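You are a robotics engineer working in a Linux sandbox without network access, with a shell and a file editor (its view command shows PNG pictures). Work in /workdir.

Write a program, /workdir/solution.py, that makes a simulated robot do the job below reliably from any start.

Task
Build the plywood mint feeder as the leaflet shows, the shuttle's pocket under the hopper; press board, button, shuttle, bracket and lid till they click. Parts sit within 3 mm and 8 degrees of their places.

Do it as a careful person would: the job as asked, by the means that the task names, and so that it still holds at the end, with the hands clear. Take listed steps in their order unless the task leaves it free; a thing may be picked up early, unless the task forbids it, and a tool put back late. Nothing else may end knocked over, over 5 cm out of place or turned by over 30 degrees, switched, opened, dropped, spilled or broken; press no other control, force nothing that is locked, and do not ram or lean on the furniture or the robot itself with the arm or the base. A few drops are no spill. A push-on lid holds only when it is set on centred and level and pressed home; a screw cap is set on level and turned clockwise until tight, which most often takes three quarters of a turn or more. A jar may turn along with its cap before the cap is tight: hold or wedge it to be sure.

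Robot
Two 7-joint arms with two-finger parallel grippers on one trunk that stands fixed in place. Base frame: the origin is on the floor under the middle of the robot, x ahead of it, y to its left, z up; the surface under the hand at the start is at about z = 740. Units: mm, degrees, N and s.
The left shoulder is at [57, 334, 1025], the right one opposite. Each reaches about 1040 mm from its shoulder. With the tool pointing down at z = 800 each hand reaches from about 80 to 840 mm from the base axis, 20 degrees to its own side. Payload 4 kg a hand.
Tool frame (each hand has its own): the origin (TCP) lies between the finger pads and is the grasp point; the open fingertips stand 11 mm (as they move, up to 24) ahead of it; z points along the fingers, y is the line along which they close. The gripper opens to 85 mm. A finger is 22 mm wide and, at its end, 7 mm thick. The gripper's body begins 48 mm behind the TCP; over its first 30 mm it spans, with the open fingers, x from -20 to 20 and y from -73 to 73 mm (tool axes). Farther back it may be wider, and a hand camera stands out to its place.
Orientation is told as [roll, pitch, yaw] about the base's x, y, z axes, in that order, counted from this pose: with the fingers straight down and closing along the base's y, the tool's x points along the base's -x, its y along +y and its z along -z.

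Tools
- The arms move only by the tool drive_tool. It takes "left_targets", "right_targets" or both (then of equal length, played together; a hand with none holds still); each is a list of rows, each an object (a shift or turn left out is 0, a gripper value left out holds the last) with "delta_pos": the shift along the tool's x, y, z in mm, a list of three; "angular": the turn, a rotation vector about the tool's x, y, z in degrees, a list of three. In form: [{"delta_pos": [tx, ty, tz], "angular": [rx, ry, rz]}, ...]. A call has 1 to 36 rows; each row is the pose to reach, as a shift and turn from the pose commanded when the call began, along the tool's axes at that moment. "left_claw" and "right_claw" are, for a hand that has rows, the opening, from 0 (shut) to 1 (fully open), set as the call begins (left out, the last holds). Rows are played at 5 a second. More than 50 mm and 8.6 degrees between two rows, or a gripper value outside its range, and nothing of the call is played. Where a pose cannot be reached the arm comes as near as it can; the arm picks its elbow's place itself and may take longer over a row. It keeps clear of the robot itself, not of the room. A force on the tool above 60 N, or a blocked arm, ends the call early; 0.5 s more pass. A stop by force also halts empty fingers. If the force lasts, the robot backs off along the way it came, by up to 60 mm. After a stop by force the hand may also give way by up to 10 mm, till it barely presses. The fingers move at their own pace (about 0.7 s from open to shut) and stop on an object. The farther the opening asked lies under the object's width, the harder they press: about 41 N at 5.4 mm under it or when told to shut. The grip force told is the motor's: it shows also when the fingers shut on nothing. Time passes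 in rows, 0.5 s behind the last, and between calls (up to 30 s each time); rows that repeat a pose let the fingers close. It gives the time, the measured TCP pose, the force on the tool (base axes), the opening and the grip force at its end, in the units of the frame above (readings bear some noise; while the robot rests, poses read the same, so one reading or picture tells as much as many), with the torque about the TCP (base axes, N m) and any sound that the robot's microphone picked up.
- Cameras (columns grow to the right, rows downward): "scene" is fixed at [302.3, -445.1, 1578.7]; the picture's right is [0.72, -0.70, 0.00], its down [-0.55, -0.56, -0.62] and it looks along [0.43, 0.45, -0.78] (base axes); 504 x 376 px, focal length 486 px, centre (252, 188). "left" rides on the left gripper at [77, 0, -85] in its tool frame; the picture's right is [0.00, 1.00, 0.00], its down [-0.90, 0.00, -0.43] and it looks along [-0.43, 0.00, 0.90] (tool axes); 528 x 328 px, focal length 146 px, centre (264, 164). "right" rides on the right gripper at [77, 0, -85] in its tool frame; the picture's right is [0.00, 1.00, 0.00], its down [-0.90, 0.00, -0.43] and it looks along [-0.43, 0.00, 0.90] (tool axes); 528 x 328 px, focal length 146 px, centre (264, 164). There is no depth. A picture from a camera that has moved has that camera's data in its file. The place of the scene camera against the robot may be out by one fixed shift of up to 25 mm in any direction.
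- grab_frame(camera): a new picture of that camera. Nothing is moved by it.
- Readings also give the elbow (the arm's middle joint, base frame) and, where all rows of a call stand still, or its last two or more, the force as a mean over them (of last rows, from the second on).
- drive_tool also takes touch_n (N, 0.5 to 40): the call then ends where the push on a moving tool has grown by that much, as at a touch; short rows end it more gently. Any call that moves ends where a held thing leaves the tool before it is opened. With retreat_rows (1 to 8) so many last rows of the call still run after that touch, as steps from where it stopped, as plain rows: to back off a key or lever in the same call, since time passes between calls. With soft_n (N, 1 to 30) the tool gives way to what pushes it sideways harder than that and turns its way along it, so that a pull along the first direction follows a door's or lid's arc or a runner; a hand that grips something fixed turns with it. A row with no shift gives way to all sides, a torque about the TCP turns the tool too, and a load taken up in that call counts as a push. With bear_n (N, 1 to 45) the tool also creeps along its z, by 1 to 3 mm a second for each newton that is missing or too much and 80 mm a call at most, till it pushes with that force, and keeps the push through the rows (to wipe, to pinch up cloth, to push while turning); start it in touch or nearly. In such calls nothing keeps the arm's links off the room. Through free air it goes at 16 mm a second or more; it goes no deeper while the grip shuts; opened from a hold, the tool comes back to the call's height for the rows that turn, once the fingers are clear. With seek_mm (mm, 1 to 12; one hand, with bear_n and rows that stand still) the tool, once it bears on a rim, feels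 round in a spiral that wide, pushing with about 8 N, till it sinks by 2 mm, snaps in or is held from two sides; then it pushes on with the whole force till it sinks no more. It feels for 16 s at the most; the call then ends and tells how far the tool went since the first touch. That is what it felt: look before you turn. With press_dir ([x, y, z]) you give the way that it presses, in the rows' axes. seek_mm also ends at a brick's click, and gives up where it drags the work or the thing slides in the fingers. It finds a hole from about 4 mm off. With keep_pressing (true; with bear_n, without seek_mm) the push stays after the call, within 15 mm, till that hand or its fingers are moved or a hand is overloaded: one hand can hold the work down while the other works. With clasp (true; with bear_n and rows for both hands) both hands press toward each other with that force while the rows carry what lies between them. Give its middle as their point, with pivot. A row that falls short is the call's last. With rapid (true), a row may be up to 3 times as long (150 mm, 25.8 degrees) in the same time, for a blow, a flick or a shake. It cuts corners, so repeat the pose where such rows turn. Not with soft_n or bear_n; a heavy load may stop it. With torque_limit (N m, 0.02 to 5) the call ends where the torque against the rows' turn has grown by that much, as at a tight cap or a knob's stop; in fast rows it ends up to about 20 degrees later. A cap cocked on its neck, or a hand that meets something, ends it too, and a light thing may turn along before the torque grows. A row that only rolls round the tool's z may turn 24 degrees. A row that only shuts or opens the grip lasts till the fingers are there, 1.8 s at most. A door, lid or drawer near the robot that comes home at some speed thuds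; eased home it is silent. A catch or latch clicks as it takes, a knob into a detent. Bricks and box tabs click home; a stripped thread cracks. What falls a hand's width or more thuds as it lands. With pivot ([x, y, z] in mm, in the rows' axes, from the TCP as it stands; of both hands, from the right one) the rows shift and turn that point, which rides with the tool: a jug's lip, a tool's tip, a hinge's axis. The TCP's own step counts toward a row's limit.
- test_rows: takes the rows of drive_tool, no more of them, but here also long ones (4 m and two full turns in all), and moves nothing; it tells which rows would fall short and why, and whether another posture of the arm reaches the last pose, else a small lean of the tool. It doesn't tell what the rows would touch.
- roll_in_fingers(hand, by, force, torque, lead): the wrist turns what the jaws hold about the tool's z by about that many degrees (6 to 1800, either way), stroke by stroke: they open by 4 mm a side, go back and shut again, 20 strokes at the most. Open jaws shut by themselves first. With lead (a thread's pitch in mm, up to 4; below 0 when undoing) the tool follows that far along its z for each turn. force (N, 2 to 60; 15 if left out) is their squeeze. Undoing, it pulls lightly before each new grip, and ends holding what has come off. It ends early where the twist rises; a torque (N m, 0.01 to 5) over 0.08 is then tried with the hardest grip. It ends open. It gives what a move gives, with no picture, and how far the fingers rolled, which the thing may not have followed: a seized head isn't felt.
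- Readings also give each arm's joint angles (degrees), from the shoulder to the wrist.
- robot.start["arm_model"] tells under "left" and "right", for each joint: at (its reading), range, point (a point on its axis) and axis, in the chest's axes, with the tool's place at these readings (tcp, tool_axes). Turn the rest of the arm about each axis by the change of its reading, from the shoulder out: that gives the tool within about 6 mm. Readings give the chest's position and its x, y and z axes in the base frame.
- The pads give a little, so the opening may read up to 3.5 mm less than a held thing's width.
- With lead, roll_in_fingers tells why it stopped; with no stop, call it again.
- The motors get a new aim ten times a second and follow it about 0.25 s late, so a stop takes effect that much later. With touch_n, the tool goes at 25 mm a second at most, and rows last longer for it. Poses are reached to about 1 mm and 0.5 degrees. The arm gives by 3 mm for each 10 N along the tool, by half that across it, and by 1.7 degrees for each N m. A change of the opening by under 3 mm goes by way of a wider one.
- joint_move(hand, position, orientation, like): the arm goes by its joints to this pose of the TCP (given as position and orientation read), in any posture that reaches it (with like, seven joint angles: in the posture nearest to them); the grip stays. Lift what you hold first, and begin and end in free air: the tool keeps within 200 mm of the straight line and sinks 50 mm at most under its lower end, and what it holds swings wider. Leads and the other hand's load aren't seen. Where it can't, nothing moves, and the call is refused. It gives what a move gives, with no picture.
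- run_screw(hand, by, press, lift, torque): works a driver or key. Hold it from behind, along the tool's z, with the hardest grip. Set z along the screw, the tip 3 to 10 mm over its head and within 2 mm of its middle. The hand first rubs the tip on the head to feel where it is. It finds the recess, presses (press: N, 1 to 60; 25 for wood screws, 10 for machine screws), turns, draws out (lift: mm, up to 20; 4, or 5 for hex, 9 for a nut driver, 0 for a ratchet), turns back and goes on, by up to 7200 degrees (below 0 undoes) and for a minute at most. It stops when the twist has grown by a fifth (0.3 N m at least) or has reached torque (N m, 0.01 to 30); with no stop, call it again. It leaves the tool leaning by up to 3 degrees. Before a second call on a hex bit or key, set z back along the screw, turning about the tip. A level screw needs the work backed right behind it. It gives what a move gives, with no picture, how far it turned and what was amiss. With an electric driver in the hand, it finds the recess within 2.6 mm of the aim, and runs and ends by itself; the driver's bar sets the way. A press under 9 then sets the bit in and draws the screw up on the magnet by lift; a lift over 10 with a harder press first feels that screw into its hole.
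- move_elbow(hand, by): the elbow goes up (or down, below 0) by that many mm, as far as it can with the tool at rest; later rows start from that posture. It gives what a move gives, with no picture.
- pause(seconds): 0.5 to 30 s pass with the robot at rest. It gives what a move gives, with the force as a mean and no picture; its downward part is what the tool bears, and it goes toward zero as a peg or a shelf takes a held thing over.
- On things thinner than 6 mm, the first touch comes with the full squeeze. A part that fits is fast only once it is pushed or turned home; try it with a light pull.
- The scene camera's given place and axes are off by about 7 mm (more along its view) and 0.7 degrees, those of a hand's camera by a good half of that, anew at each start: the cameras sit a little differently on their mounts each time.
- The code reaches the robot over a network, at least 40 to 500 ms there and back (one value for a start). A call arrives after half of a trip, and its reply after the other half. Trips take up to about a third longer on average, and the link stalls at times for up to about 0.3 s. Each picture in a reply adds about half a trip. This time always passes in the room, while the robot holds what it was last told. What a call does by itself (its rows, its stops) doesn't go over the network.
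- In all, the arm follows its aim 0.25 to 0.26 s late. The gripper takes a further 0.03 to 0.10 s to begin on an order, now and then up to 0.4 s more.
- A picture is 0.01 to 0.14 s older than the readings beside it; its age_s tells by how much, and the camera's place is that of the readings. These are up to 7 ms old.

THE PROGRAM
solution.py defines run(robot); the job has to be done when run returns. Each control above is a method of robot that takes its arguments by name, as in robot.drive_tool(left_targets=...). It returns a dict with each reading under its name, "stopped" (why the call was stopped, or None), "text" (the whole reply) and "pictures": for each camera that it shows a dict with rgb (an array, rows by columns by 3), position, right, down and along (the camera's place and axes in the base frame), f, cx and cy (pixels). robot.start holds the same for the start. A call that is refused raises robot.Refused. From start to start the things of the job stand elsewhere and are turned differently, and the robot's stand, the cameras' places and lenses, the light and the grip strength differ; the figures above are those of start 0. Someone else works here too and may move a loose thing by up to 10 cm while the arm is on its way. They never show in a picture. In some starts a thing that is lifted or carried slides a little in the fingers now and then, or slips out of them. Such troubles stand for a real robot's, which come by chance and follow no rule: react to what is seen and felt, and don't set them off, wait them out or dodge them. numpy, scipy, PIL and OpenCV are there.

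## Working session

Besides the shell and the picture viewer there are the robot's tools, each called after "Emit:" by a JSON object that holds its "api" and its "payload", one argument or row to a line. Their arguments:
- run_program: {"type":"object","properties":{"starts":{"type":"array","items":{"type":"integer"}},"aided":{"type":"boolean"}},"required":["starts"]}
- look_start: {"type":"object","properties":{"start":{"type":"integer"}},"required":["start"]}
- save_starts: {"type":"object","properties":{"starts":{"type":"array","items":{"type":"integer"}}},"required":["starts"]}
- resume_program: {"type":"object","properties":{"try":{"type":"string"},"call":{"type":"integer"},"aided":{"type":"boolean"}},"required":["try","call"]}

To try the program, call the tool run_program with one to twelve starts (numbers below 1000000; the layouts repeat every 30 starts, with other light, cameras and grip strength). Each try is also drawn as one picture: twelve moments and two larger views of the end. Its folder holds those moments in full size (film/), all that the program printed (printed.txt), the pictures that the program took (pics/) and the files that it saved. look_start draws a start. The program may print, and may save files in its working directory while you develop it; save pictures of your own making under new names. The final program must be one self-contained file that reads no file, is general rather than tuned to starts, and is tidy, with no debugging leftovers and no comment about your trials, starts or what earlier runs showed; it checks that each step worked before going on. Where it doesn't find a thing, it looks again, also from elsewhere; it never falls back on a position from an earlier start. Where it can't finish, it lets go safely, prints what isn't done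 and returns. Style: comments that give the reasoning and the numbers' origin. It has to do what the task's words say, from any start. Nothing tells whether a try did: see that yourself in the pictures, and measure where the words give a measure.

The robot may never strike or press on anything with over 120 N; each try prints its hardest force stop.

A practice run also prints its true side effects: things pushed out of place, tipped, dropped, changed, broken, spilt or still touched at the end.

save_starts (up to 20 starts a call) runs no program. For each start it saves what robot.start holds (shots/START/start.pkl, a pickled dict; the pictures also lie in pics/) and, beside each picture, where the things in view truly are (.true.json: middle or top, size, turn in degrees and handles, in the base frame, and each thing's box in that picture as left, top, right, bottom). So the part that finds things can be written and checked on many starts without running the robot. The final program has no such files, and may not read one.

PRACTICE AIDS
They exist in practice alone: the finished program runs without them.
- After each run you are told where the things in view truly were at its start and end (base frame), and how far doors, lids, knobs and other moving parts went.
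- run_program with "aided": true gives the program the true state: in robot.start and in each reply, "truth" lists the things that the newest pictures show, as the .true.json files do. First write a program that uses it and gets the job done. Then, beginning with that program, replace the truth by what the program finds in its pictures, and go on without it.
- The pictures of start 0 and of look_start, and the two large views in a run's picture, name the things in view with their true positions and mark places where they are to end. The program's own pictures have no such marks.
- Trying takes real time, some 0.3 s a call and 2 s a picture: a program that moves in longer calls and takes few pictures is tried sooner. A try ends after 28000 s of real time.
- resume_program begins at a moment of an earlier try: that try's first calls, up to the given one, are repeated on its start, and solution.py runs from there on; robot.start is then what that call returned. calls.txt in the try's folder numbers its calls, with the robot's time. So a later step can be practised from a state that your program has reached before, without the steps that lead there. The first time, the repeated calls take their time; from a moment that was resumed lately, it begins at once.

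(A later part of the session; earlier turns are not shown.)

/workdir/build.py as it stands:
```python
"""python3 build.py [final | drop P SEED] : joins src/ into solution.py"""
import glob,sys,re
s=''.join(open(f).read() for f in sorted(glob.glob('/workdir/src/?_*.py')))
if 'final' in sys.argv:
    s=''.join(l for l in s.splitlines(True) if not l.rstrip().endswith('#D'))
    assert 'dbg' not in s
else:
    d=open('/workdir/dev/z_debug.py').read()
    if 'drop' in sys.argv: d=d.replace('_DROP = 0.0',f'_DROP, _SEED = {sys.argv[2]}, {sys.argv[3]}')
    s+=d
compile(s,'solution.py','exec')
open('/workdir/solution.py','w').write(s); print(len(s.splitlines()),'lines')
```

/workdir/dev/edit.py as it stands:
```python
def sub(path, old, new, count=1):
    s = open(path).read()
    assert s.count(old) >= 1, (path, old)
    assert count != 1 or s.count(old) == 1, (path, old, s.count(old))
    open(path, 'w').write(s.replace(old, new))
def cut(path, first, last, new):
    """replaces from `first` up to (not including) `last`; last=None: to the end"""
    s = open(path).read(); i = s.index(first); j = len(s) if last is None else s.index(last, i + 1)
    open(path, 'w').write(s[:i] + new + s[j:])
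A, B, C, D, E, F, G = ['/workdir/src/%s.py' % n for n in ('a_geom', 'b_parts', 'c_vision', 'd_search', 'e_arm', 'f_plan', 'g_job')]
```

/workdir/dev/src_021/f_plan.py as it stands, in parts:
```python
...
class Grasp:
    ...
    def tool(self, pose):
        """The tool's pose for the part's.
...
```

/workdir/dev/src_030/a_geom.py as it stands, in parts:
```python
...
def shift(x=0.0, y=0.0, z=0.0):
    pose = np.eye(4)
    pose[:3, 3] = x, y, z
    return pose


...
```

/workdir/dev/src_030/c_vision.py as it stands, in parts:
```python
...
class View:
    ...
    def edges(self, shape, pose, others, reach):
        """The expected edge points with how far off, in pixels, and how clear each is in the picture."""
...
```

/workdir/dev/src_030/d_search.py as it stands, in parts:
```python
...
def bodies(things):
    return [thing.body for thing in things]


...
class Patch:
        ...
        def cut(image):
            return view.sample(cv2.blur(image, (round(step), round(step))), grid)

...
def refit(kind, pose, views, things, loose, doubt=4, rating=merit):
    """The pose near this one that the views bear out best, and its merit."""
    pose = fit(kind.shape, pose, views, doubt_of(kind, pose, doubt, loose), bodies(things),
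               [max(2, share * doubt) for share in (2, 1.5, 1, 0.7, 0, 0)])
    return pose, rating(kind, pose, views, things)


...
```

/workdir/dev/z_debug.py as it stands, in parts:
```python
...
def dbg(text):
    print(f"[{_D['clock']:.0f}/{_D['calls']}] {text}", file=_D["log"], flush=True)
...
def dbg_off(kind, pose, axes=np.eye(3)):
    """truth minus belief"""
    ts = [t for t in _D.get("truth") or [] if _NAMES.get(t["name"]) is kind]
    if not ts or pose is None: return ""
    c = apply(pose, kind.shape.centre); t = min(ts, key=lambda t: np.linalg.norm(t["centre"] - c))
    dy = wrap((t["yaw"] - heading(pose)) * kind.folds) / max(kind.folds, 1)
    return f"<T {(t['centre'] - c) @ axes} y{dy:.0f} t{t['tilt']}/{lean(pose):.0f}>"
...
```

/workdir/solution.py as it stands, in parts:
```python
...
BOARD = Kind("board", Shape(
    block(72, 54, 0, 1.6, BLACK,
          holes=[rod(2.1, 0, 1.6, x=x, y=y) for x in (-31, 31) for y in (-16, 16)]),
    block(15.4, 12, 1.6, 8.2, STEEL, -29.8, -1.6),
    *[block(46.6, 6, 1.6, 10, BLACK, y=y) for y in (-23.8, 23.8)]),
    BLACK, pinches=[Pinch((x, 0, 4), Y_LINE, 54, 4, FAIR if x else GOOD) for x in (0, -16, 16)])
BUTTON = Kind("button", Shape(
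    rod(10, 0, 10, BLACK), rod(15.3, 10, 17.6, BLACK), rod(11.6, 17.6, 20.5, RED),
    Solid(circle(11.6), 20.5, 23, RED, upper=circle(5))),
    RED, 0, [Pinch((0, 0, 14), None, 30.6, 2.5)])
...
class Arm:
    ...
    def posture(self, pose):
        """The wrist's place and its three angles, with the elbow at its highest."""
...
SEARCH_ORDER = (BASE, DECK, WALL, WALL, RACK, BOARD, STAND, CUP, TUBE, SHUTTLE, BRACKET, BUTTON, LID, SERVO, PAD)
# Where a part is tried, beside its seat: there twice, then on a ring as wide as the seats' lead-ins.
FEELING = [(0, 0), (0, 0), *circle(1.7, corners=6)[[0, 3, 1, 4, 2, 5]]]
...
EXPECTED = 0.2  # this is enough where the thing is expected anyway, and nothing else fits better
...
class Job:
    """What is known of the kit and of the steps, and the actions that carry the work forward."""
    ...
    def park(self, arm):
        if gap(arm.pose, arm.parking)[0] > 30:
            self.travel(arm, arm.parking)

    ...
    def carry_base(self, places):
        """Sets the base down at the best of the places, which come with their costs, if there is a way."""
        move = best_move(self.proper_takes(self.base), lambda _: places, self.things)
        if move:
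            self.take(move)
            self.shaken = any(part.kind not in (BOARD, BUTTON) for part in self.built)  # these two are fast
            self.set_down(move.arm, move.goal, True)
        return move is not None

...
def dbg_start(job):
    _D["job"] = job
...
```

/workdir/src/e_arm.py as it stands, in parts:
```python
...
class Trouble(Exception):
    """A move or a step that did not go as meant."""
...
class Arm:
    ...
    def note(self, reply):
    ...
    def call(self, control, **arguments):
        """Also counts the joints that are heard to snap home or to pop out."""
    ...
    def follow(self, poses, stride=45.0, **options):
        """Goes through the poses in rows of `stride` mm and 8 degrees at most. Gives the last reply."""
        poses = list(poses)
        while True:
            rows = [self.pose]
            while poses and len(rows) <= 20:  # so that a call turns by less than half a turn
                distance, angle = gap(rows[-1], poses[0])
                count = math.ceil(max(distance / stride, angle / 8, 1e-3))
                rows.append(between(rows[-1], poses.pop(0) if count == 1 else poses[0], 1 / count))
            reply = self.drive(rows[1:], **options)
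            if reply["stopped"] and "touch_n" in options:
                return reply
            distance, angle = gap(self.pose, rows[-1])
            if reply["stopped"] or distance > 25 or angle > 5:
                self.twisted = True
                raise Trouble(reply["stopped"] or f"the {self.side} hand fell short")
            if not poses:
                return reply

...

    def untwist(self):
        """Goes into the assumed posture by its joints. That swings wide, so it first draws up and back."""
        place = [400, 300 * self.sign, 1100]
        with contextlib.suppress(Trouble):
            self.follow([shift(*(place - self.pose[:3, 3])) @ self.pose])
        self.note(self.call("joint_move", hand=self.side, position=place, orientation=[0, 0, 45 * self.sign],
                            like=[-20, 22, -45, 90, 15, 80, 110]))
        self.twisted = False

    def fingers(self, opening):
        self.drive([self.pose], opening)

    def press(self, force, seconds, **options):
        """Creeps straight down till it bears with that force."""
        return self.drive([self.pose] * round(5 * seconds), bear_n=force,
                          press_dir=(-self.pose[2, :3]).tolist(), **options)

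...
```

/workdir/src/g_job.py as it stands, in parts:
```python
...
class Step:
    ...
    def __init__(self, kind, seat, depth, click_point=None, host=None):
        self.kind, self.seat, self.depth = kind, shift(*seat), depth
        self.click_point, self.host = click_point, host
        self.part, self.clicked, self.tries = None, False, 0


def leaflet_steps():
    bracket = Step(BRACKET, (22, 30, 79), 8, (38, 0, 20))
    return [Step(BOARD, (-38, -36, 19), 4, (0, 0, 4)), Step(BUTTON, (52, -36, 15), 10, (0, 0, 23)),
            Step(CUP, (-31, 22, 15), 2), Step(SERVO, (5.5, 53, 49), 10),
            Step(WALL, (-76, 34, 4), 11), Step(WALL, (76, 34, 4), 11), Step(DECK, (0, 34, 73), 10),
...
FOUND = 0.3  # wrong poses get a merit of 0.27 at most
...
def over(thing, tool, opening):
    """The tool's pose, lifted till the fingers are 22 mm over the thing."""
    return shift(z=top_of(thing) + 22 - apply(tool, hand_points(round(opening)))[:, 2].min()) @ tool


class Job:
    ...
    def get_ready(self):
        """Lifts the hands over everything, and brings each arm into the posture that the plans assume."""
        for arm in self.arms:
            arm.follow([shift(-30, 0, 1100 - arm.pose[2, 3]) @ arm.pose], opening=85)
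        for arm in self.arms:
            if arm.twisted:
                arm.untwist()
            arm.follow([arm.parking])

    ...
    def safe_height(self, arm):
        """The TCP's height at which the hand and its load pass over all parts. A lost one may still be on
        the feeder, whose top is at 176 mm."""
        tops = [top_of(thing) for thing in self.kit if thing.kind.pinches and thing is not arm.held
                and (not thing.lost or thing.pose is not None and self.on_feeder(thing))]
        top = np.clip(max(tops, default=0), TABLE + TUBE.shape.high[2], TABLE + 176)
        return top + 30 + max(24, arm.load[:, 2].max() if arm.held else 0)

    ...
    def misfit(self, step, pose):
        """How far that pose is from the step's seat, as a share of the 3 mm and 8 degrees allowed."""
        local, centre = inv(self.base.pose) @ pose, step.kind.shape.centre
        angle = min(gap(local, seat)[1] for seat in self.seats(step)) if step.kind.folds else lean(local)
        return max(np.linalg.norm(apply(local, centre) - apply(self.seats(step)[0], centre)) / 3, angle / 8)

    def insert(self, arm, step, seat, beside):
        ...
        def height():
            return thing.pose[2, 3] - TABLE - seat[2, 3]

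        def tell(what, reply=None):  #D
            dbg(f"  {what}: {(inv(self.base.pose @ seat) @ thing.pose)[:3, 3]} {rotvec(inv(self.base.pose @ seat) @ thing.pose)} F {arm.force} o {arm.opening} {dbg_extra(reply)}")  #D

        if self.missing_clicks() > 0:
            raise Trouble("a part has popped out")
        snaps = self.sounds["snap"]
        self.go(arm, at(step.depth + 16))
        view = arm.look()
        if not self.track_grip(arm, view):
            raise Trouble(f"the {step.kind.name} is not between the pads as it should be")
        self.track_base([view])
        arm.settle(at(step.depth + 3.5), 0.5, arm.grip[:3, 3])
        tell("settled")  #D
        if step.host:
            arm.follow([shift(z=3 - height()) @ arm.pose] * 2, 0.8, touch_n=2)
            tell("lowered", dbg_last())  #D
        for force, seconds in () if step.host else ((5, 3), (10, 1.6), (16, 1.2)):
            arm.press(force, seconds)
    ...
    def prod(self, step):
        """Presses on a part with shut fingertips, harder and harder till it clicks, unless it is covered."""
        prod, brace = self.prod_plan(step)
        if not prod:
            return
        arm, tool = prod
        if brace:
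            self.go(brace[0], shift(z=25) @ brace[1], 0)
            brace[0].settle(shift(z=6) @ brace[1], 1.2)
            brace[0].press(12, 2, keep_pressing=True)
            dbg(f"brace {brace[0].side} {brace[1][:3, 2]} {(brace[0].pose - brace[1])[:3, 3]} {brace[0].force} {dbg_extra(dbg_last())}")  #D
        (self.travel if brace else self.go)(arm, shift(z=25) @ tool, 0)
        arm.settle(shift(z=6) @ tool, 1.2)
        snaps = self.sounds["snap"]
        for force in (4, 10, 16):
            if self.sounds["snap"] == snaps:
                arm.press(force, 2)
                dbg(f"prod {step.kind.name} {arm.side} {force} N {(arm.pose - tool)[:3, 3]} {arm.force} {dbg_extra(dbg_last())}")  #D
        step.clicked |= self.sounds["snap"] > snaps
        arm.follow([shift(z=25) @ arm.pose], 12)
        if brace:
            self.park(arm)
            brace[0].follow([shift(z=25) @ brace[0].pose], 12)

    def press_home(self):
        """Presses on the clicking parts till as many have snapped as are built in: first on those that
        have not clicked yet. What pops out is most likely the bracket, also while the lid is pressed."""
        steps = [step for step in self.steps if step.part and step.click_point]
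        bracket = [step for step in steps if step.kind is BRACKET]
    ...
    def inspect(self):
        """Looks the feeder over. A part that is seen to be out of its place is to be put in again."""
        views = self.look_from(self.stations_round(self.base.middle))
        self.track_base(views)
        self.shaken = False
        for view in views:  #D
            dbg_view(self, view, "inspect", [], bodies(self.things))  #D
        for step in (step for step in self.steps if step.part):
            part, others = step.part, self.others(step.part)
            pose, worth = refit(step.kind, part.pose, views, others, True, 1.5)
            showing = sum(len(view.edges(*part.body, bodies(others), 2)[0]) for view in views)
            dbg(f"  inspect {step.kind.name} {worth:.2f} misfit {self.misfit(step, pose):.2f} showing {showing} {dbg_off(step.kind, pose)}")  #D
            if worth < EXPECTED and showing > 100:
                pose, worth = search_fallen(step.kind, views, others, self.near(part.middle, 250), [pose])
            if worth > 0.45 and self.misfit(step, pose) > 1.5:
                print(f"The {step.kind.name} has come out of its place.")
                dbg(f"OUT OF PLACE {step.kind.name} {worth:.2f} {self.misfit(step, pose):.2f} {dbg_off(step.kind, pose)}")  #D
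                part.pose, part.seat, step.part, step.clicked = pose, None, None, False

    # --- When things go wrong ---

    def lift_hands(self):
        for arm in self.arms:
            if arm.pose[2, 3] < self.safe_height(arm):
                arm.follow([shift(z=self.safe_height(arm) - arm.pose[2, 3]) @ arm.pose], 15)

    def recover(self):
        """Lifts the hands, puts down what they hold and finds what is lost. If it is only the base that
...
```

```bash
cd /workdir && cat > /tmp/e.py <<'EOF'
exec(open('/workdir/dev/edit.py').read())
cut(E, '    def untwist(self):', '    def fingers(self', '''    def untwist(self):
        """Goes into the assumed posture by its joints. That swings wide, so it first draws up and back."""
        place, start = [400, 300 * self.sign, 1100], self.pose
        with contextlib.suppress(Trouble):
            self.follow([shift(z=max(0, 1000 - start[2, 3])) @ start, shift(*(place - start[:3, 3])) @ start])
        self.twisted = False
        self.note(self.call("joint_move", hand=self.side, position=place, orientation=[0, 0, 45 * self.sign],
                            like=[-20, 22, -45, 90, 15, 80, 110]))

''')
sub(E, '''                self.twisted = True
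''', '''                self.twisted = not reply["stopped"]
''')
sub(G, '''        for arm in self.arms:
            if arm.pose[2, 3] < self.safe_height(arm):
''', '''        for arm in self.arms:
            if arm.twisted:
                arm.untwist()
            elif arm.pose[2, 3] < self.safe_height(arm):
''')
sub(G, '''        snaps = self.sounds["snap"]
        for force in (4, 10, 16):
            if self.sounds["snap"] == snaps:
                arm.press(force, 2)
''', '''        snaps, missed = self.sounds["snap"], False
        for force in (4, 10, 16):
            if self.sounds["snap"] == snaps and not missed:
                arm.press(force, 2)
                missed = arm.pose[2, 3] < tool[2, 3] - 10  # even the button gives less than that
''')
sub(G, '''            brace[0].follow([shift(z=25) @ brace[0].pose], 12)

''', '''            brace[0].follow([shift(z=25) @ brace[0].pose], 12)
        if missed:
            step.undo()
            raise Trouble(f"the {step.kind.name} was not there to be pressed")

''')
sub(G, '''        self.part, self.clicked, self.tries = None, False, 0
''', '''        self.part, self.clicked, self.tries = None, False, 0

    def undo(self):
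        """The part is no longer where it was put, and has to be found and put in again."""
        self.part.seat, self.part.lost = None, True
        self.part, self.clicked = None, False
''')
cut(G, '''        for step in (step for step in self.steps if step.part):
            part, others = step.part, self.others(step.part)''', '''    # --- When things go wrong''', '''        gone = []
        for step in (step for step in self.steps if step.part):
            part, others = step.part, self.others(step.part)
            pose, worth = refit(step.kind, part.pose, views, others, True, 1.5)
            showing = sum(len(view.edges(*part.body, bodies(others), 2)[0]) for view in views)
            dbg(f"  inspect {step.kind.name} {worth:.2f} misfit {self.misfit(step, pose):.2f} showing {showing} {dbg_off(step.kind, pose)}")  #D
            # With 100 points of its edges in view, a part that is in its place gets 0.45 or more.
            if worth < FOUND and showing > 100 or worth > 0.45 and self.misfit(step, pose) > 1.5:
                gone.append(step.kind.name)
                step.undo()
        if gone:
            raise Trouble(f"the {' and the '.join(gone)} came out of place")

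''')
sub(G, '''"""Looks the feeder over. A part that is seen to be out of its place is to be put in again."""''', '''"""Looks the feeder over. A part that is not seen in its place, though it should show, is put in again."""''')
EOF
python3 /tmp/e.py; grep -h "inspect " runs/0{2[0-9],30}_start*/log.txt | awk '{for(i=1;i<=NF;i++) if ($i=="inspect") {k=$(i+1); w=$(i+2); s=$(i+6)}; if (s>100 && w<0.45) print FILENAME, $0}' | cut -c1-130; grep -n "def search_fallen" -A32 src/d_search.py
```

```text
- [613/326]   inspect tube 0.33 misfit 0.51 showing 364 <T [ 0.6  1.1 -0.2] y0 t0/1>
- [380/177]   inspect cup 0.42 misfit 1.69 showing 390 <T [ 0.7 -0.3  5. ] y0 t0/5>
- [295/152]   inspect cup 0.40 misfit 1.52 showing 443 <T [-1.1 -1.8  4.3] y0 t0/9>
- [487/254]   inspect bracket 0.44 misfit 0.59 showing 877 <T [-0.8 -0.2  1. ] y-0 t0/3>
- [624/317]   inspect bracket 0.43 misfit 0.52 showing 258 <T [-0.7  0.4 -0.3] y-2 t0/4>
- (v73)(v74)(v75)[634/341]   inspect board 0.30 misfit 0.27 showing 502 <T [-0.4  0.   0.7] y0 t0/1>
- [634/341]   inspect button 0.04 misfit 0.51 showing 323 <T [-0.2 -1.   0.1] y0 t0/4>
- [738/365]   inspect button 0.06 misfit 0.30 showing 316 <T [-0.  -0.3  0.7] y0 t0/2>
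- [310/147]   inspect cup 0.40 misfit 0.66 showing 180 <T [-0.4 -0.8  0.7] y0 t0/5>
- [813/377]   inspect tube 0.29 misfit 0.16 showing 373 <T [ 0.7  0.3 -0.1] y0 t0/1>
- [910/379]   inspect wall 0.35 misfit 1.22 showing 497 <T [-3.2 -0.9  5.8] y-1 t15/3>
- [1630/747]   inspect wall 0.06 misfit 0.96 showing 421 <T [ 27.  -13.9 -24.3] y42 t90/3>
- [1845/812]   inspect wall 0.09 misfit 0.98 showing 336 <T [ 27.4 -15.7 -24. ] y84 t90/3>
- [1995/863]   inspect wall 0.07 misfit 0.92 showing 340 <T [ 26.4 -15.  -23.2] y-70 t90/5>
- (v234)(v235)(v236)[2513/1002]   inspect board 0.42 misfit 0.43 showing 148 <T [-0.6  0.4  0.9] y-2 t0/2>
- [2513/1002]   inspect wall 0.07 misfit 0.97 showing 540 <T [ 23.1 -14.4 -26.5] y57 t90/2>
- (v244)(v245)(v246)[2707/1058]   inspect board 0.43 misfit 0.45 showing 248 <T [-0.4 -0.3 -0.4] y1 t0/3>
- [2707/1058]   inspect wall 0.06 misfit 0.75 showing 417 <T [ 23.1 -13.1 -25.4] y66 t90/0>
- [2843/1099]   inspect wall 0.06 misfit 0.79 showing 339 <T [ 27.2 -13.2 -25. ] y66 t90/6>
- [3096/1163]   inspect wall 0.07 misfit 0.83 showing 411 <T [ 24.  -11.8 -23.2] y54 t90/6>
- [3289/1217]   inspect wall 0.07 misfit 0.78 showing 398 <T [ 22.9 -11.4 -24.5] y54 t90/6>
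- [3469/1272]   inspect wall 0.10 misfit 0.97 showing 387 <T [ 24.2 -14.  -22.6] y-86 t90/2>
- [3611/1317]   inspect wall 0.06 misfit 0.75 showing 349 <T [ 26.1 -12.6 -23.1] y83 t90/4>
- [4050/1427]   inspect wall 0.12 misfit 1.79 showing 359 <T [ 23.9  -9.  -20.5] y56 t90/4>
- [1237/568]   inspect tube 0.44 misfit 0.51 showing 357 <T [0.  0.1 0.6] y0 t0/1>
- [760/382]   inspect tube 0.43 misfit 0.16 showing 323 <T [ 0.6  0.2 -0.4] y0 t0/1>
- [822/358]   inspect deck 0.20 misfit 0.63 showing 323 <T [ 8.8 -0.3  9.7] y3 t15/1>
- [822/358]   inspect shuttle 0.14 misfit 0.93 showing 210 <T [8.7 3.9 6.9] y-1 t16/7>
- [822/358]   inspect bracket 0.11 misfit 0.43 showing 649 <T [13.3  1.1  8.8] y3 t15/3>
- [1558/590]   inspect shuttle 0.03 misfit 0.58 showing 571 <T [-148.2 -532.   -66.8] y-79 t90/3>
- [1790/695]   inspect shuttle 0.10 misfit 2.32 showing 196 <T [-144.3 -531.9  -68.5] y-65 t90/7>
310:def search_fallen(kind, views, things, area, likely):
311-    """The best pose and its merit for a thing that may have fallen, or may be near a likely pose.
312-
313-    A pose with more freedom always fits a little better, so each kind of pose has to beat the plainer
314-    ones by a margin: as it was laid out, lying on another face, leaning, and then anyhow.
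315-    """
316-    masks = [view.unclaimed(things) + np.float32(0.1) * view.clear for view in views]
317-
318-    def near(pose):
319-        return [views[k] for k in best_views(views, masks, apply(pose, kind.shape.centre), kind.shape.radius, 4)]
320-
321-    def better(best, pose, margin):
322-        worth = 0.0 if pose is None else fallen_merit(kind, pose, near(pose), things)
323-        return (pose, worth) if worth > best[1] + margin else best
324-
325-    best = better((None, 0.0), search(kind, views, things, area)[0], 0)
326-    for pose in likely:
327-        best = better(best, refit(kind, pose, near(pose), things, True)[0], 0.05)
328-    for falls, enough in ((kind.rests + kind.falls, 0.7), (kind.leans, 0.55)):
329-        if best[1] < enough:
330-            best = better(best, search(kind, views, things, area, falls)[0], 0.08)
331-    if best[0] is None:
332-        return best
333-    return better(best, shake(kind, best, near(best[0]), things), 0.08 if lean(best[0]) < 12 else 0.01)
334-
335-
336-def search_base(views, things, area, likely, built):
337-    """The best pose and its merit for the base, with the parts that are built on it. It is too flat to
338-    tumble, but may have come down with one side on something; that has to fit clearly better."""
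339-    def fitted(pose, loose, doubt=4):
340-        return refit(BASE, pose, views, things + [Thing(part.kind, pose @ part.seat) for part in built], loose, doubt)
341-
342-    poses = [pose for pose in (search(BASE, views, things, area)[0], *likely) if pose is not None]
```

```bash
cd /workdir && grep -l "inspect button 0.04" runs/*/log.txt; cat > /tmp/e.py <<'EOF'
exec(open('/workdir/dev/edit.py').read())
sub(G, '''            # With 100 points of its edges in view, a part that is in its place gets 0.45 or more.
            if worth < FOUND and showing > 100 or worth > 0.45 and self.misfit(step, pose) > 1.5:
''', '''            absent = worth < EXPECTED and showing > 100 and step.kind not in FAST  # fewer points tell too little
            if absent or worth > 0.45 and self.misfit(step, pose) > 1.5:
''')
sub(G, '''any(part.kind not in (BOARD, BUTTON) for part in self.built)  # these two are fast''', '''any(part.kind not in FAST for part in self.built)''')
sub(G, '''# Where a part is tried, beside its seat''', '''FAST = (BOARD, BUTTON)  # these click into the base itself
# Where a part is tried, beside its seat''')
EOF
python3 /tmp/e.py; python3 dev/lint.py; cat > /tmp/t.py <<'EOF'

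def run(robot):
    robot.start["pictures"] = {s: robot.grab_frame(camera=s)["pictures"][s] for s in ("left", "right")}
    job = Job(robot); dbg_start(job)
    arm = job.arms[0]
    print(arm.pose, arm.joints, arm.posture(arm.pose), arm.twisted)
    arm.untwist()
    print(arm.pose, arm.joints, arm.posture(arm.pose), arm.twisted)
    job.park(arm)
    print(arm.pose, arm.joints, arm.posture(arm.pose), arm.twisted)
EOF
python3 build.py && cat /tmp/t.py >> solution.py
```

```text
runs/022_start2/log.txt
2419 lines
once run 2409
attr never read set()
methods never used []
no docstring: ['run']
longest 118
2552 lines
```

Emit:
{"api": "resume_program", "payload": {
  "try": "030_start92",
  "call": 490,
  "aided": true
}}

```text
start 92: the program ran to its end; ended at 1238 s after 5 calls; force stops 0; side effects: none; picture: runs/031_start92/film.png
truly, at the start (base frame, mm): feeder base middle [625.0, 17.0, 769.0], turned -90.0 degrees; micro servo middle [476.0, 108.0, 757.0], turned 141.0 degrees; catch cup middle [452.0, 331.0, 755.0], turned -131.0 degrees; feeder wall middle [600.0, 345.0, 783.0], turned -90.0 degrees; feeder wall middle [600.0, 290.0, 783.0], turned -90.0 degrees; feeder deck middle [475.0, -288.0, 747.0], turned -160.0 degrees; hopper tube middle [685.0, 172.0, 782.0], turned 32.0 degrees; feeder controller board middle [463.0, 233.0, 745.0], turned -22.0 degrees; feed button middle [402.0, -112.0, 751.0], turned -168.0 degrees; mint shuttle middle [417.0, -20.0, 749.0], turned -16.0 degrees; hopper bracket middle [692.0, -308.0, 748.0], turned -62.0 degrees; hopper lid middle [655.0, -158.0, 746.0], turned 1.0 degrees; feeder leaflet middle [874.0, 87.0, 873.0], turned -82.0 degrees
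truly, at the end (base frame, mm): feeder base middle [541.0, -20.0, 769.0], turned -90.0 degrees; feeder wall middle [575.0, 55.0, 783.0], turned -90.0 degrees; feeder wall middle [579.0, -94.0, 787.0], turned 90.0 degrees; feeder deck middle [415.0, 212.0, 747.0], turned 75.0 degrees; hopper tube middle [685.0, 172.0, 782.0], turned 32.0 degrees; feeder controller board middle [505.0, 18.0, 764.0], turned -90.0 degrees; mint shuttle middle [417.0, -20.0, 749.0], turned -16.0 degrees; hopper bracket middle [692.0, -308.0, 748.0], turned -62.0 degrees; hopper lid middle [655.0, -158.0, 746.0], turned 1.0 degrees; yellow banana plug middle [442.0, -645.0, 746.0], turned -90.0 degrees
[[ -0.1  -1.    0.1 415.4]
 [ -1.    0.1   0.2 196.8]
 [ -0.2  -0.   -1.  898.6]
 [  0.    0.    0.    1. ]] [-11.5, 78.4, -110.1, 109.4, -106.7, -117.5, 175.4] (array([ 393.8,  130.4, 1200.1]), np.float64(426.50086019608017), np.float64(16.42530273183834), np.float64(51.0685181959284), np.float64(55.47921358008216)) False
[[  -0.7   -0.7    0.   399.8]
 [  -0.7    0.7    0.   299.9]
 [  -0.    -0.    -1.  1099.4]
 [   0.     0.     0.     1. ]] [-37.5, 7.1, -48.0, 91.5, 5.4, 83.5, 123.9] (array([ 399. ,  299.9, 1408.9]), np.float64(513.0595655998062), np.float64(0.013089573850447081), np.float64(83.25478837835749), np.float64(129.72463772015365)) False
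[[  -0.5   -0.9   -0.   420.4]
 [  -0.9    0.5    0.   469.9]
 [   0.     0.    -1.  1060.9]
 [   0.     0.     0.     1. ]] [-49.7, 14.1, -36.3, 90.5, 8.5, 78.3, 132.7] (array([ 420.9,  469.6, 1370.4]), np.float64(518.6725493357196), np.float64(0.08008228509540449), np.float64(77.58375527247705), np.float64(141.435333432915)) False
```

```bash
cd /workdir && python3 build.py
```

```text
2552 lines
```

Emit:
{"api": "run_program", "payload": {
  "starts": [126,127,128,129,130,131,132,133,134,135,137,138],
  "aided": true
}}

```text
start 126: the program ran to its end; ended at 675 s after 332 calls; force stops 0; side effects: none; picture: runs/032_start126/film.png
truly, at the start (base frame, mm): feeder base middle [643.0, -169.0, 769.0], turned -14.0 degrees; micro servo middle [781.0, 87.0, 757.0], turned -83.0 degrees; catch cup middle [705.0, 41.0, 755.0], turned -121.0 degrees; feeder wall middle [700.0, 195.0, 783.0], turned -90.0 degrees; feeder wall middle [700.0, 140.0, 783.0], turned -90.0 degrees; feeder deck middle [720.0, -468.0, 754.0], turned 105.0 degrees; hopper tube middle [813.0, -475.0, 782.0], turned 77.0 degrees; feeder controller board middle [576.0, 6.0, 745.0], turned 66.0 degrees; feed button middle [480.0, -83.0, 751.0], turned -16.0 degrees; mint shuttle middle [553.0, -414.0, 749.0], turned 125.0 degrees; hopper bracket middle [514.0, -313.0, 748.0], turned 59.0 degrees; hopper lid middle [471.0, -223.0, 746.0], turned -52.0 degrees
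truly, at the end (base frame, mm): feeder base middle [420.0, 39.0, 769.0], turned 0.0 degrees
Trying again: the base is not where it was.
The feeder is built.

start 127: the program ran to its end; ended at 610 s after 308 calls; force stops 0; side effects: none; picture: runs/032_start127/film.png
truly, at the start (base frame, mm): feeder base middle [578.0, 0.0, 769.0], turned -79.0 degrees; micro servo middle [581.0, 181.0, 757.0], turned 133.0 degrees; catch cup middle [730.0, 65.0, 755.0], turned -21.0 degrees; feeder wall middle [600.0, 295.0, 783.0], turned -90.0 degrees; feeder wall middle [600.0, 240.0, 783.0], turned -90.0 degrees; feeder deck middle [580.0, -255.0, 759.0], turned -90.0 degrees; hopper tube middle [440.0, 9.0, 782.0], turned -38.0 degrees; feeder controller board middle [401.0, 118.0, 745.0], turned -169.0 degrees; feed button middle [755.0, -78.0, 751.0], turned -62.0 degrees; mint shuttle middle [450.0, -275.0, 749.0], turned 177.0 degrees; hopper bracket middle [646.0, -232.0, 750.0], turned 103.0 degrees; hopper lid middle [731.0, -158.0, 746.0], turned 95.0 degrees; feeder leaflet middle [895.0, -15.0, 873.0], turned -88.0 degrees
truly, at the end (base frame, mm): feeder base middle [579.0, 0.0, 769.0], turned -79.0 degrees; catch cup middle [595.0, 34.0, 770.0], turned -25.0 degrees; feeder wall middle [627.0, -68.0, 783.0], turned -79.0 degrees; feeder wall middle [598.0, 81.0, 783.0], turned -79.0 degrees; feeder deck middle [612.0, 7.0, 820.0], turned -79.0 degrees; hopper tube middle [614.0, -15.0, 870.0], turned -74.0 degrees; feeder controller board middle [536.0, 31.0, 764.0], turned -79.0 degrees; feed button middle [553.0, -58.0, 768.0], turned -6.0 degrees; mint shuttle middle [629.0, -10.0, 829.0], turned -80.0 degrees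; hopper bracket middle [615.0, -28.0, 829.0], turned -79.0 degrees; hopper lid middle [614.0, -15.0, 910.0], turned 104.0 degrees; yellow banana plug middle [442.0, -695.0, 746.0], turned -90.0 degrees
The feeder is built.

start 128: the program ran to its end; ended at 758 s after 340 calls; force stops 0; side effects: none; picture: runs/032_start128/film.png
truly, at the start (base frame, mm): feeder base middle [657.0, -7.0, 769.0], turned 26.0 degrees; micro servo middle [396.0, -119.0, 757.0], turned -129.0 degrees; catch cup middle [695.0, 146.0, 755.0], turned -73.0 degrees; feeder wall middle [600.0, 345.0, 783.0], turned -90.0 degrees; feeder wall middle [600.0, 290.0, 783.0], turned -90.0 degrees; feeder deck middle [582.0, -280.0, 756.0], turned -91.0 degrees; hopper tube middle [479.0, -1.0, 782.0], turned -7.0 degrees; feeder controller board middle [481.0, 262.0, 745.0], turned 39.0 degrees; feed button middle [578.0, 154.0, 751.0], turned 112.0 degrees; mint shuttle middle [700.0, -263.0, 749.0], turned 15.0 degrees; hopper bracket middle [304.0, -161.0, 748.0], turned -36.0 degrees; hopper lid middle [459.0, 98.0, 746.0], turned 49.0 degrees; feeder leaflet middle [906.0, 122.0, 873.0], turned -89.0 degrees
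truly, at the end (base frame, mm): feeder base middle [361.0, 141.0, 769.0], turned -120.0 degrees; feeder wall middle [429.0, 190.0, 783.0], turned -120.0 degrees; feeder wall middle [353.0, 58.0, 783.0], turned 60.0 degrees; feeder deck middle [391.0, 124.0, 820.0], turned -120.0 degrees; hopper tube middle [376.0, 107.0, 870.0], turned -6.0 degrees; feeder controller board middle [350.0, 192.0, 764.0], turned -120.0 degrees; feed button middle [304.0, 114.0, 768.0], turned 66.0 degrees; mint shuttle middle [393.0, 100.0, 829.0], turned -119.0 degrees; hopper bracket middle [369.0, 96.0, 829.0], turned -120.0 degrees; hopper lid middle [376.0, 107.0, 910.0], turned 51.0 degrees; yellow banana plug middle [442.0, -645.0, 746.0], turned -90.0 degrees
Trying again: the part left the fingers.
Trying again: the part left the fingers.
The feeder is built.

start 129: the program ran to its end; ended at 709 s after 323 calls; force stops 0; side effects: none; picture: runs/032_start129/film.png
truly, at the start (base frame, mm): feeder base middle [589.0, -99.0, 769.0], turned -96.0 degrees; micro servo middle [589.0, 57.0, 757.0], turned 100.0 degrees; catch cup middle [392.0, -20.0, 755.0], turned -151.0 degrees; feeder wall middle [650.0, 195.0, 783.0], turned -90.0 degrees; feeder wall middle [650.0, 140.0, 783.0], turned -90.0 degrees; feeder deck middle [618.0, -395.0, 759.0], turned -89.0 degrees; hopper tube middle [647.0, 50.0, 782.0], turned -88.0 degrees; feeder controller board middle [770.0, 10.0, 745.0], turned -6.0 degrees; feed button middle [673.0, -245.0, 751.0], turned 178.0 degrees; mint shuttle middle [845.0, -475.0, 749.0], turned -18.0 degrees; hopper bracket middle [472.0, -258.0, 748.0], turned -24.0 degrees; hopper lid middle [726.0, -309.0, 746.0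], turned -30.0 degrees
truly, at the end (base frame, mm): feeder base middle [499.0, -60.0, 769.0], turned -90.0 degrees; catch cup middle [522.0, -29.0, 770.0], turned -166.0 degrees; feeder wall middle [533.0, 16.0, 783.0], turned -90.0 degrees; feeder wall middle [533.0, -136.0, 783.0], turned -90.0 degrees; feeder deck middle [534.0, -60.0, 820.0], turned -90.0 degrees; hopper tube middle [529.0, -81.0, 870.0], turned -89.0 degrees; feeder controller board middle [463.0, -21.0, 764.0], turned -90.0 degrees; feed button middle [463.0, -112.0, 768.0], turned -167.0 degrees; mint shuttle middle [547.0, -80.0, 829.0], turned -89.0 degrees; hopper bracket middle [530.0, -95.0, 829.0], turned -90.0 degrees; hopper lid middle [529.0, -81.0, 910.0], turned -14.0 degrees
Trying again: the button is not where it was.
The feeder is built.

start 130: the program ran to its end; ended at 738 s after 329 calls; force stops 0; side effects: none; picture: runs/032_start130/film.png
truly, at the start (base frame, mm): feeder base middle [759.0, -35.0, 769.0], turned 89.0 degrees; micro servo middle [623.0, 95.0, 757.0], turned 173.0 degrees; catch cup middle [747.0, 310.0, 755.0], turned 137.0 degrees; feeder wall middle [700.0, 245.0, 783.0], turned -90.0 degrees; feeder wall middle [700.0, 190.0, 783.0], turned -90.0 degrees; feeder deck middle [684.0, -345.0, 759.0], turned 99.0 degrees; hopper tube middle [526.0, -210.0, 782.0], turned -81.0 degrees; feeder controller board middle [603.0, -131.0, 745.0], turned -130.0 degrees; feed button middle [511.0, -149.0, 751.0], turned 112.0 degrees; mint shuttle middle [593.0, -305.0, 749.0], turned 6.0 degrees; hopper bracket middle [731.0, -185.0, 748.0], turned -77.0 degrees; hopper lid middle [655.0, 148.0, 746.0], turned -10.0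 degrees
truly, at the end (base frame, mm): feeder base middle [481.0, -1.0, 769.0], turned 90.0 degrees; feeder wall middle [447.0, -77.0, 783.0], turned -90.0 degrees; feeder deck middle [447.0, -2.0, 820.0], turned 90.0 degrees; hopper tube middle [451.0, 20.0, 870.0], turned -54.0 degrees; feeder controller board middle [517.0, -40.0, 764.0], turned 90.0 degrees; feed button middle [517.0, 51.0, 768.0], turned 126.0 degrees; mint shuttle middle [433.0, 19.0, 829.0], turned 90.0 degrees; hopper bracket middle [451.0, 34.0, 829.0], turned 90.0 degrees; hopper lid middle [451.0, 20.0, 910.0], turned -26.0 degrees; yellow banana plug middle [542.0, -745.0, 746.0], turned -90.0 degrees
Trying again: the cup is not where it was.
The feeder is built.

start 131: the program ran to its end; ended at 611 s after 313 calls; force stops 0; side effects: none; picture: runs/032_start131/film.png
truly, at the start (base frame, mm): feeder base middle [691.0, -45.0, 769.0], turned -166.0 degrees; micro servo middle [543.0, 112.0, 757.0], turned 18.0 degrees; catch cup middle [710.0, -197.0, 755.0], turned 154.0 degrees; feeder wall middle [650.0, 245.0, 783.0], turned -90.0 degrees; feeder wall middle [650.0, 190.0, 783.0], turned -90.0 degrees; feeder deck middle [626.0, -411.0, 754.0], turned -70.0 degrees; hopper tube middle [400.0, -264.0, 782.0], turned 47.0 degrees; feeder controller board middle [756.0, 165.0, 745.0], turned -125.0 degrees; feed button middle [638.0, -179.0, 751.0], turned 102.0 degrees; mint shuttle middle [458.0, -49.0, 749.0], turned -56.0 degrees; hopper bracket middle [478.0, -343.0, 748.0], turned 114.0 degrees; hopper lid middle [798.0, -281.0, 746.0], turned 78.0 degrees
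truly, at the end (base frame, mm): yellow banana plug middle [492.0, -745.0, 746.0], turned -90.0 degrees
Trying again: the button is not where it was.
The feeder is built.

start 132: the program ran to its end; ended at 708 s after 346 calls; force stops 0; side effects: none; picture: runs/032_start132/film.png
truly, at the start (base frame, mm): feeder base middle [500.0, -164.0, 769.0], turned 43.0 degrees; micro servo middle [593.0, 22.0, 757.0], turned 67.0 degrees; catch cup middle [611.0, 246.0, 755.0], turned 47.0 degrees; feeder wall middle [600.0, 145.0, 783.0], turned -90.0 degrees; feeder wall middle [600.0, 90.0, 783.0], turned -90.0 degrees; feeder deck middle [591.0, -452.0, 759.0], turned 104.0 degrees; hopper tube middle [533.0, 9.0, 782.0], turned -101.0 degrees; feeder controller board middle [504.0, 157.0, 745.0], turned -87.0 degrees; feed button middle [658.0, -44.0, 751.0], turned 128.0 degrees; mint shuttle middle [416.0, -413.0, 749.0], turned -39.0 degrees; hopper bracket middle [700.0, -443.0, 748.0], turned -11.0 degrees; hopper lid middle [659.0, -111.0, 746.0], turned 164.0 degrees
truly, at the end (base frame, mm): feeder base middle [359.0, 0.0, 769.0], turned 90.0 degrees; catch cup middle [337.0, -31.0, 770.0], turned 2.0 degrees; feeder wall middle [325.0, -76.0, 783.0], turned -90.0 degrees; feeder deck middle [325.0, 0.0, 820.0], turned 90.0 degrees; hopper tube middle [328.0, 23.0, 870.0], turned -115.0 degrees; feeder controller board middle [395.0, -39.0, 764.0], turned 90.0 degrees; mint shuttle middle [312.0, 20.0, 829.0], turned 90.0 degrees; hopper bracket middle [329.0, 36.0, 829.0], turned 90.0 degrees; hopper lid middle [328.0, 23.0, 910.0], turned -165.0 degrees
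The feeder is built.

start 133: the program ran to its end; ended at 1034 s after 441 calls; force stops 0; side effects: none; picture: runs/032_start133/film.png
truly, at the start (base frame, mm): feeder base middle [588.0, 163.0, 769.0], turned 91.0 degrees; micro servo middle [720.0, 195.0, 757.0], turned 58.0 degrees; catch cup middle [346.0, -16.0, 755.0], turned 58.0 degrees; feeder wall middle [600.0, 345.0, 783.0], turned -90.0 degrees; feeder wall middle [600.0, 290.0, 783.0], turned -90.0 degrees; feeder deck middle [614.0, -241.0, 756.0], turned 95.0 degrees; hopper tube middle [379.0, -240.0, 782.0], turned 74.0 degrees; feeder controller board middle [429.0, 157.0, 745.0], turned -19.0 degrees; feed button middle [779.0, -251.0, 751.0], turned -115.0 degrees; mint shuttle middle [499.0, -207.0, 749.0], turned -123.0 degrees; hopper bracket middle [726.0, 59.0, 748.0], turned -129.0 degrees; hopper lid middle [458.0, 14.0, 746.0], turned 138.0 degrees
truly, at the end (base frame, mm): feeder base middle [580.0, 2.0, 769.0], turned 90.0 degrees; mint shuttle middle [532.0, 21.0, 829.0], turned 91.0 degrees; yellow banana plug middle [442.0, -645.0, 746.0], turned -90.0 degrees
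Trying again: the wall did not go into its place.
Trying again: the part left the fingers.
The feeder is built.

start 134: the program ran to its end; ended at 784 s after 350 calls; force stops 0; side effects: none; picture: runs/032_start134/film.png
truly, at the start (base frame, mm): feeder base middle [712.0, -133.0, 769.0], turned 13.0 degrees; micro servo middle [503.0, 11.0, 757.0], turned 166.0 degrees; catch cup middle [694.0, 6.0, 755.0], turned -164.0 degrees; feeder wall middle [700.0, 195.0, 783.0], turned -90.0 degrees; feeder wall middle [700.0, 140.0, 783.0], turned -90.0 degrees; feeder deck middle [479.0, -166.0, 747.0], turned 167.0 degrees; hopper tube middle [847.0, -253.0, 782.0], turned -8.0 degrees; feeder controller board middle [455.0, 89.0, 745.0], turned 89.0 degrees; feed button middle [604.0, -462.0, 751.0], turned -71.0 degrees; mint shuttle middle [604.0, -344.0, 749.0], turned -63.0 degrees; hopper bracket middle [756.0, -462.0, 748.0], turned 126.0 degrees; hopper lid middle [460.0, -302.0, 746.0], turned 152.0 degrees
truly, at the end (base frame, mm): feeder base middle [440.0, 120.0, 769.0], turned 0.0 degrees; catch cup middle [409.0, 141.0, 770.0], turned 151.0 degrees; feeder wall middle [364.0, 153.0, 783.0], turned -180.0 degrees; feeder wall middle [516.0, 153.0, 783.0], turned -180.0 degrees; feeder deck middle [440.0, 153.0, 820.0], turned 0.0 degrees; feeder controller board middle [401.0, 83.0, 764.0], turned -1.0 degrees; mint shuttle middle [460.0, 168.0, 829.0], turned 1.0 degrees; hopper bracket middle [476.0, 149.0, 829.0], turned 0.0 degrees
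The feeder is built.

start 135: the program ran to its end; ended at 679 s after 322 calls; force stops 0; side effects: none; picture: runs/032_start135/film.png
truly, at the start (base frame, mm): feeder base middle [412.0, 80.0, 769.0], turned 30.0 degrees; micro servo middle [739.0, 135.0, 757.0], turned -60.0 degrees; catch cup middle [756.0, -67.0, 755.0], turned 179.0 degrees; feeder wall middle [650.0, 245.0, 783.0], turned -90.0 degrees; feeder wall middle [650.0, 190.0, 783.0], turned -90.0 degrees; feeder deck middle [659.0, -37.0, 747.0], turned -104.0 degrees; hopper tube middle [531.0, -103.0, 782.0], turned 46.0 degrees; feeder controller board middle [566.0, 264.0, 745.0], turned -82.0 degrees; feed button middle [736.0, -279.0, 751.0], turned -39.0 degrees; mint shuttle middle [486.0, -259.0, 749.0], turned -19.0 degrees; hopper bracket middle [583.0, -174.0, 748.0], turned -177.0 degrees; hopper lid middle [568.0, -238.0, 746.0], turned -167.0 degrees
truly, at the end (base frame, mm): feeder base middle [412.0, 79.0, 769.0], turned 29.0 degrees; feeder wall middle [462.0, 146.0, 783.0], turned -151.0 degrees; feeder deck middle [396.0, 109.0, 820.0], turned 30.0 degrees; feed button middle [475.0, 74.0, 768.0], turned 5.0 degrees; yellow banana plug middle [492.0, -745.0, 746.0], turned -90.0 degrees
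The feeder is built.

start 137: the program ran to its end; ended at 688 s after 352 calls; force stops 0; side effects: none; picture: runs/032_start137/film.png
truly, at the start (base frame, mm): feeder base middle [658.0, -59.0, 769.0], turned -90.0 degrees; micro servo middle [525.0, -88.0, 757.0], turned -81.0 degrees; catch cup middle [522.0, -166.0, 755.0], turned -117.0 degrees; feeder wall middle [650.0, 245.0, 783.0], turned -90.0 degrees; feeder wall middle [650.0, 190.0, 783.0], turned -90.0 degrees; feeder deck middle [744.0, -412.0, 747.0], turned -167.0 degrees; hopper tube middle [616.0, 114.0, 782.0], turned 23.0 degrees; feeder controller board middle [533.0, 268.0, 745.0], turned 123.0 degrees; feed button middle [757.0, -245.0, 751.0], turned 89.0 degrees; mint shuttle middle [386.0, -293.0, 749.0], turned 14.0 degrees; hopper bracket middle [820.0, -224.0, 748.0], turned -91.0 degrees; hopper lid middle [760.0, -190.0, 746.0], turned -12.0 degrees
truly, at the end (base frame, mm): feeder base middle [400.0, 1.0, 769.0], turned -91.0 degrees; catch cup middle [423.0, 32.0, 770.0], turned -89.0 degrees; feeder wall middle [436.0, 77.0, 783.0], turned -91.0 degrees; feeder wall middle [433.0, -75.0, 783.0], turned -91.0 degrees; feeder deck middle [435.0, 1.0, 820.0], turned -91.0 degrees; hopper tube middle [430.0, -21.0, 870.0], turned 6.0 degrees; feeder controller board middle [365.0, 40.0, 764.0], turned -91.0 degrees; feed button middle [364.0, -50.0, 768.0], turned 178.0 degrees; mint shuttle middle [448.0, -19.0, 829.0], turned -92.0 degrees; hopper bracket middle [430.0, -34.0, 829.0], turned -91.0 degrees; hopper lid middle [430.0, -21.0, 910.0], turned 17.0 degrees; yellow banana plug middle [492.0, -745.0, 746.0], turned -90.0 degrees
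The feeder is built.

start 138: the program ran to its end; ended at 621 s after 317 calls; force stops 0; side effects: none; picture: runs/032_start138/film.png
truly, at the start (base frame, mm): feeder base middle [488.0, -91.0, 769.0], turned 67.0 degrees; catch cup middle [679.0, 88.0, 755.0], turned 150.0 degrees; feeder wall middle [650.0, 195.0, 783.0], turned -90.0 degrees; feeder wall middle [650.0, 140.0, 783.0], turned -90.0 degrees; feeder deck middle [788.0, -215.0, 747.0], turned -97.0 degrees; hopper tube middle [542.0, -277.0, 782.0], turned 5.0 degrees; feeder controller board middle [512.0, 113.0, 745.0], turned -127.0 degrees; feed button middle [670.0, -141.0, 751.0], turned -90.0 degrees; mint shuttle middle [442.0, -291.0, 749.0], turned 28.0 degrees; hopper bracket middle [691.0, -362.0, 750.0], turned -144.0 degrees; hopper lid middle [693.0, -217.0, 746.0], turned 151.0 degrees
truly, at the end (base frame, mm): feeder base middle [488.0, -91.0, 769.0], turned 67.0 degrees; catch cup middle [456.0, -112.0, 770.0], turned 157.0 degrees; feeder wall middle [486.0, -8.0, 783.0], turned -113.0 degrees; feeder deck middle [457.0, -78.0, 820.0], turned 67.0 degrees; hopper tube middle [469.0, -60.0, 870.0], turned 26.0 degrees; feeder controller board middle [506.0, -141.0, 764.0], turned 67.0 degrees; feed button middle [541.0, -57.0, 768.0], turned -83.0 degrees; hopper bracket middle [474.0, -47.0, 829.0], turned 68.0 degrees; hopper lid middle [469.0, -60.0, 910.0], turned 179.0 degrees
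The feeder is built.
```

```bash
cd /workdir && python3 dev/ev.py 032 2>&1 | cut -c1-260 | tail -40; grep -n "TROUBLE\|wall" runs/032_start133/log.txt | cut -c1-200 | head -70
```

```text
== 126 ok !the base is not where it was! f:base 0.84 e1 t0/0; take base 15/15 p1.5;
== 127 ok 
== 128 ok 
  [309] slip f:wall 0.92 e1 t103/103; take wall 0/0 p0.0; 
  [477] slip f:shuttle 0.88 e1 t0/0; take shuttle 0/0 p0.0;
== 129 ok !the button is not where it was! f:button 0.72 e1 t0/0; take button 0/0 p0.0;
== 130 ok !the cup is not where it was! f:cup 0.85 e0 t0/0; take cup 15/15 p0.0;
== 131 ok !the button is not where it was! f:button 0.77 e1 t0/0; take button 0/0 p0.0;
== 132 ok 
== 133 ok !the wall did not go into its place! down 0; f:wall 0.94 e1 t90/90; take wall 45/46 p1.5; down 0; take deck 15/15 p0.0; 
  [642] slip f:deck 0.89 e1 t12/12; take deck 46/47 p4.4; down 0; take deck 0/0 p0.0;
== 134 ok down 9; take bracket 0/9 p0.0; down 0; take tube 0/0 p0.0;
== 135 ok 
== 137 ok down 9; take bracket 15/5 p0.0;
== 138 BAD: ['servo True?'] down 0; take deck 15/15 p0.0;
3:[86/39] found wall 0.56
4:[86/39] found wall 0.51
58:(v23)(v24)[321/139] confirm wall [0.82] moved [0.6 0.4] False <T [-0.4 -0.8 -0.7] y0 t0/0>
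59:(v25)[328/142] take wall left tilt 0/0 pinch 0.0 w 6 cost 0.6 off [ 0.   0.1 -0.4]
60:[329/144]   grip taken wall o 6.0 f 38.6 0.74 | 0.78 [-0.1  0.2 -0. ] [-0.2 -0.4 -0.1] <T [-0.6  0.5  0.5] y0 t0/1>
61:(v26)[338/148]   grip hover wall o 6.0 f 38.0 0.63 | *0.76 [-0.  -0.   4.5] [ 0. -0. -0.] | *0.76 [-0.  -0.   4.5] [ 0. -0. -0.] <T [-0.7  0.2  6.2] y0 t0/0>
66:[353/157]   seated wall 0.86 misfit 0.11 [-0.   0.3  0. ] [ 0.  -0.1 -0.1] <T [ 0.3 -0.  -0. ] y0 t0/0> <T [ 0.  -0.1  0. ] y0 t0/0>
67:(v28)(v29)[359/159] confirm wall [0.78] moved [0.9 0.8] False <T [-0.3 -0.6 -0.1] y0 t0/0>
68:(v30)[364/161] take wall left tilt 0/0 pinch 0.0 w 6 cost 0.6 off [0.3 0.9 1. ]
69:[365/163]   grip taken wall o 6.0 f 38.0 0.77 | 0.80 [-0.5  0.2  0. ] [-0.1  0.4 -0.3] <T [-0.1  0.8 -0.2] y0 t0/0>
70:(v31)[371/166]   grip hover wall o 6.0 f 37.4 0.38 | 0.46 [ 0.  -0.  17.8] [ 0.  0. -0.] | 0.46 [ 0.  -0.  17.8] [ 0.  0. -0.] <T [ 0.8 -0.5 18.4] y0 t3/0>
76:[380/170]   grip hover wall o 6.0 f 36.9 0.24 | *0.42 [-0.  0. 18.] [-0. -0.  0.] | *0.42 [-0.  0. 18.] [-0. -0.  0.] <T [-1.  -1.8 18.8] y0 t3/0>
80:[393/178]   grip hover wall o 6.0 f 37.3 0.53 | 0.53 [-0.  0.  0.] [-0. -0.  0.] | 0.53 [-0.  0.  0.] [-0. -0.  0.] <T [-0.4 -0.5  0.5] y0 t3/0>
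84:[404/184]   grip hover wall o 6.0 f 37.4 0.45 | 0.44 [ 0.   0.  -0.2] [-0.  0. -0.] | 0.44 [ 0.   0.  -0.2] [-0.  0. -0.] <T [-0.5 -1.1  0.2] y0 t3/0>
88:[415/190]   grip hover wall o 6.0 f 37.3 0.47 | 0.47 [ 0.   0.  -0.1] [ 0. -0.  0.] | 0.47 [ 0.   0.  -0.1] [ 0. -0.  0.] <T [-1.  -1.5  0.2] y0 t3/0>
92:[428/197]   grip hover wall o 6.0 f 37.6 0.42 | 0.41 [ 0.  -0.  -0.4] [ 0. -0.  0.] | 0.41 [ 0.  -0.  -0.4] [ 0. -0.  0.] <T [-0.8 -0.9  0.5] y0 t3/0>
96:[438/203]   grip hover wall o 6.0 f 37.2 0.38 | 0.38 [-0.  0.  0.] [-0.  0.  0.] | 0.38 [-0.  0.  0.] [-0.  0.  0.] <T [-0.8 -1.1  0.3] y0 t3/0>
100:[451/210]   grip hover wall o 6.0 f 37.1 0.47 | 0.47 [ 0.  -0.  -0.4] [ 0. -0. -0.] | 0.47 [ 0.  -0.  -0.4] [ 0. -0. -0.] <T [-1.1 -0.9  0.8] y0 t3/0>
104:[461/215] TROUBLE the wall did not go into its place
105:[468/218]   grip hover wall o 6.0 f 37.8 0.41 | 0.40 [-0.  -0.   0.1] [ 0. -0.  0.] | 0.40 [-0.  -0.   0.1] [ 0. -0.  0.] <T [-0.8 -1.6 -0. ] y0 t3/0>
106:(v40)[473/220] set down wall lean 0 off [-0.5 -0.1  0.8] force [ 0.7 -0.3  4. ]
107:[496/230] find again wall 0.94 (array([438.8, 205.4, 742.8]), -144, 90) <T [ 0.3 -0.4  0.1] y54 t90/90>
113:[528/237]   inspect wall 0.80 misfit 0.26 showing 573 <T [0.5 0.2 0.7] y0 t0/1>
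114:[534/239] confirm wall [0.91, 0.81] moved [0.9 1. ] False <T [ 0.4 -0.4 -0.5] y32 t90/91>
115:(v47)[540/243] take wall left tilt 45/46 pinch 1.5 w 58 cost 4.1 off [-0.4  0.3  0.5]
116:[542/245]   grip taken wall o 57.7 f 38.4 0.84 | 0.83 [ 0.  0. -0.] [-0.1  0.1 -0.3] <T [-0.8  0.6 -0.3] y34 t90/91>
117:(v48)[548/248]   grip hover wall o 57.7 f 38.4 0.69 | 0.72 [-0.   0.   0.4] [-0. -0.  0.] | 0.75 [-0.5  0.   1. ] [-0.  -0.6  0. ] <T [-0.   0.1  0.2] y-0 t1/0>
122:[568/259]   seated wall 0.83 misfit 0.23 [-0.4 -0.3 -0.2] [0.5 0.7 0.9] <T [-0.1 -0.6  0.2] y-1 t0/1> <T [-0.8 -0.7  0. ] y0 t0/0>
134:[642/285] TROUBLE the part left the fingers
196:[1020/436]   inspect wall 0.73 misfit 0.37 showing 62 <T [0.7 0.3 0.8] y-0 t0/1>
197:[1020/436]   inspect wall 0.73 misfit 0.37 showing 65 <T [-0.4  1.   0.1] y-1 t0/1>
208:[1032/438] FINAL wall True <T [-0.1 -0.1  0. ] y0 t0/0>
209:[1032/438] FINAL wall True <T [-0.1  0.5  0. ] y0 t0/0>
```

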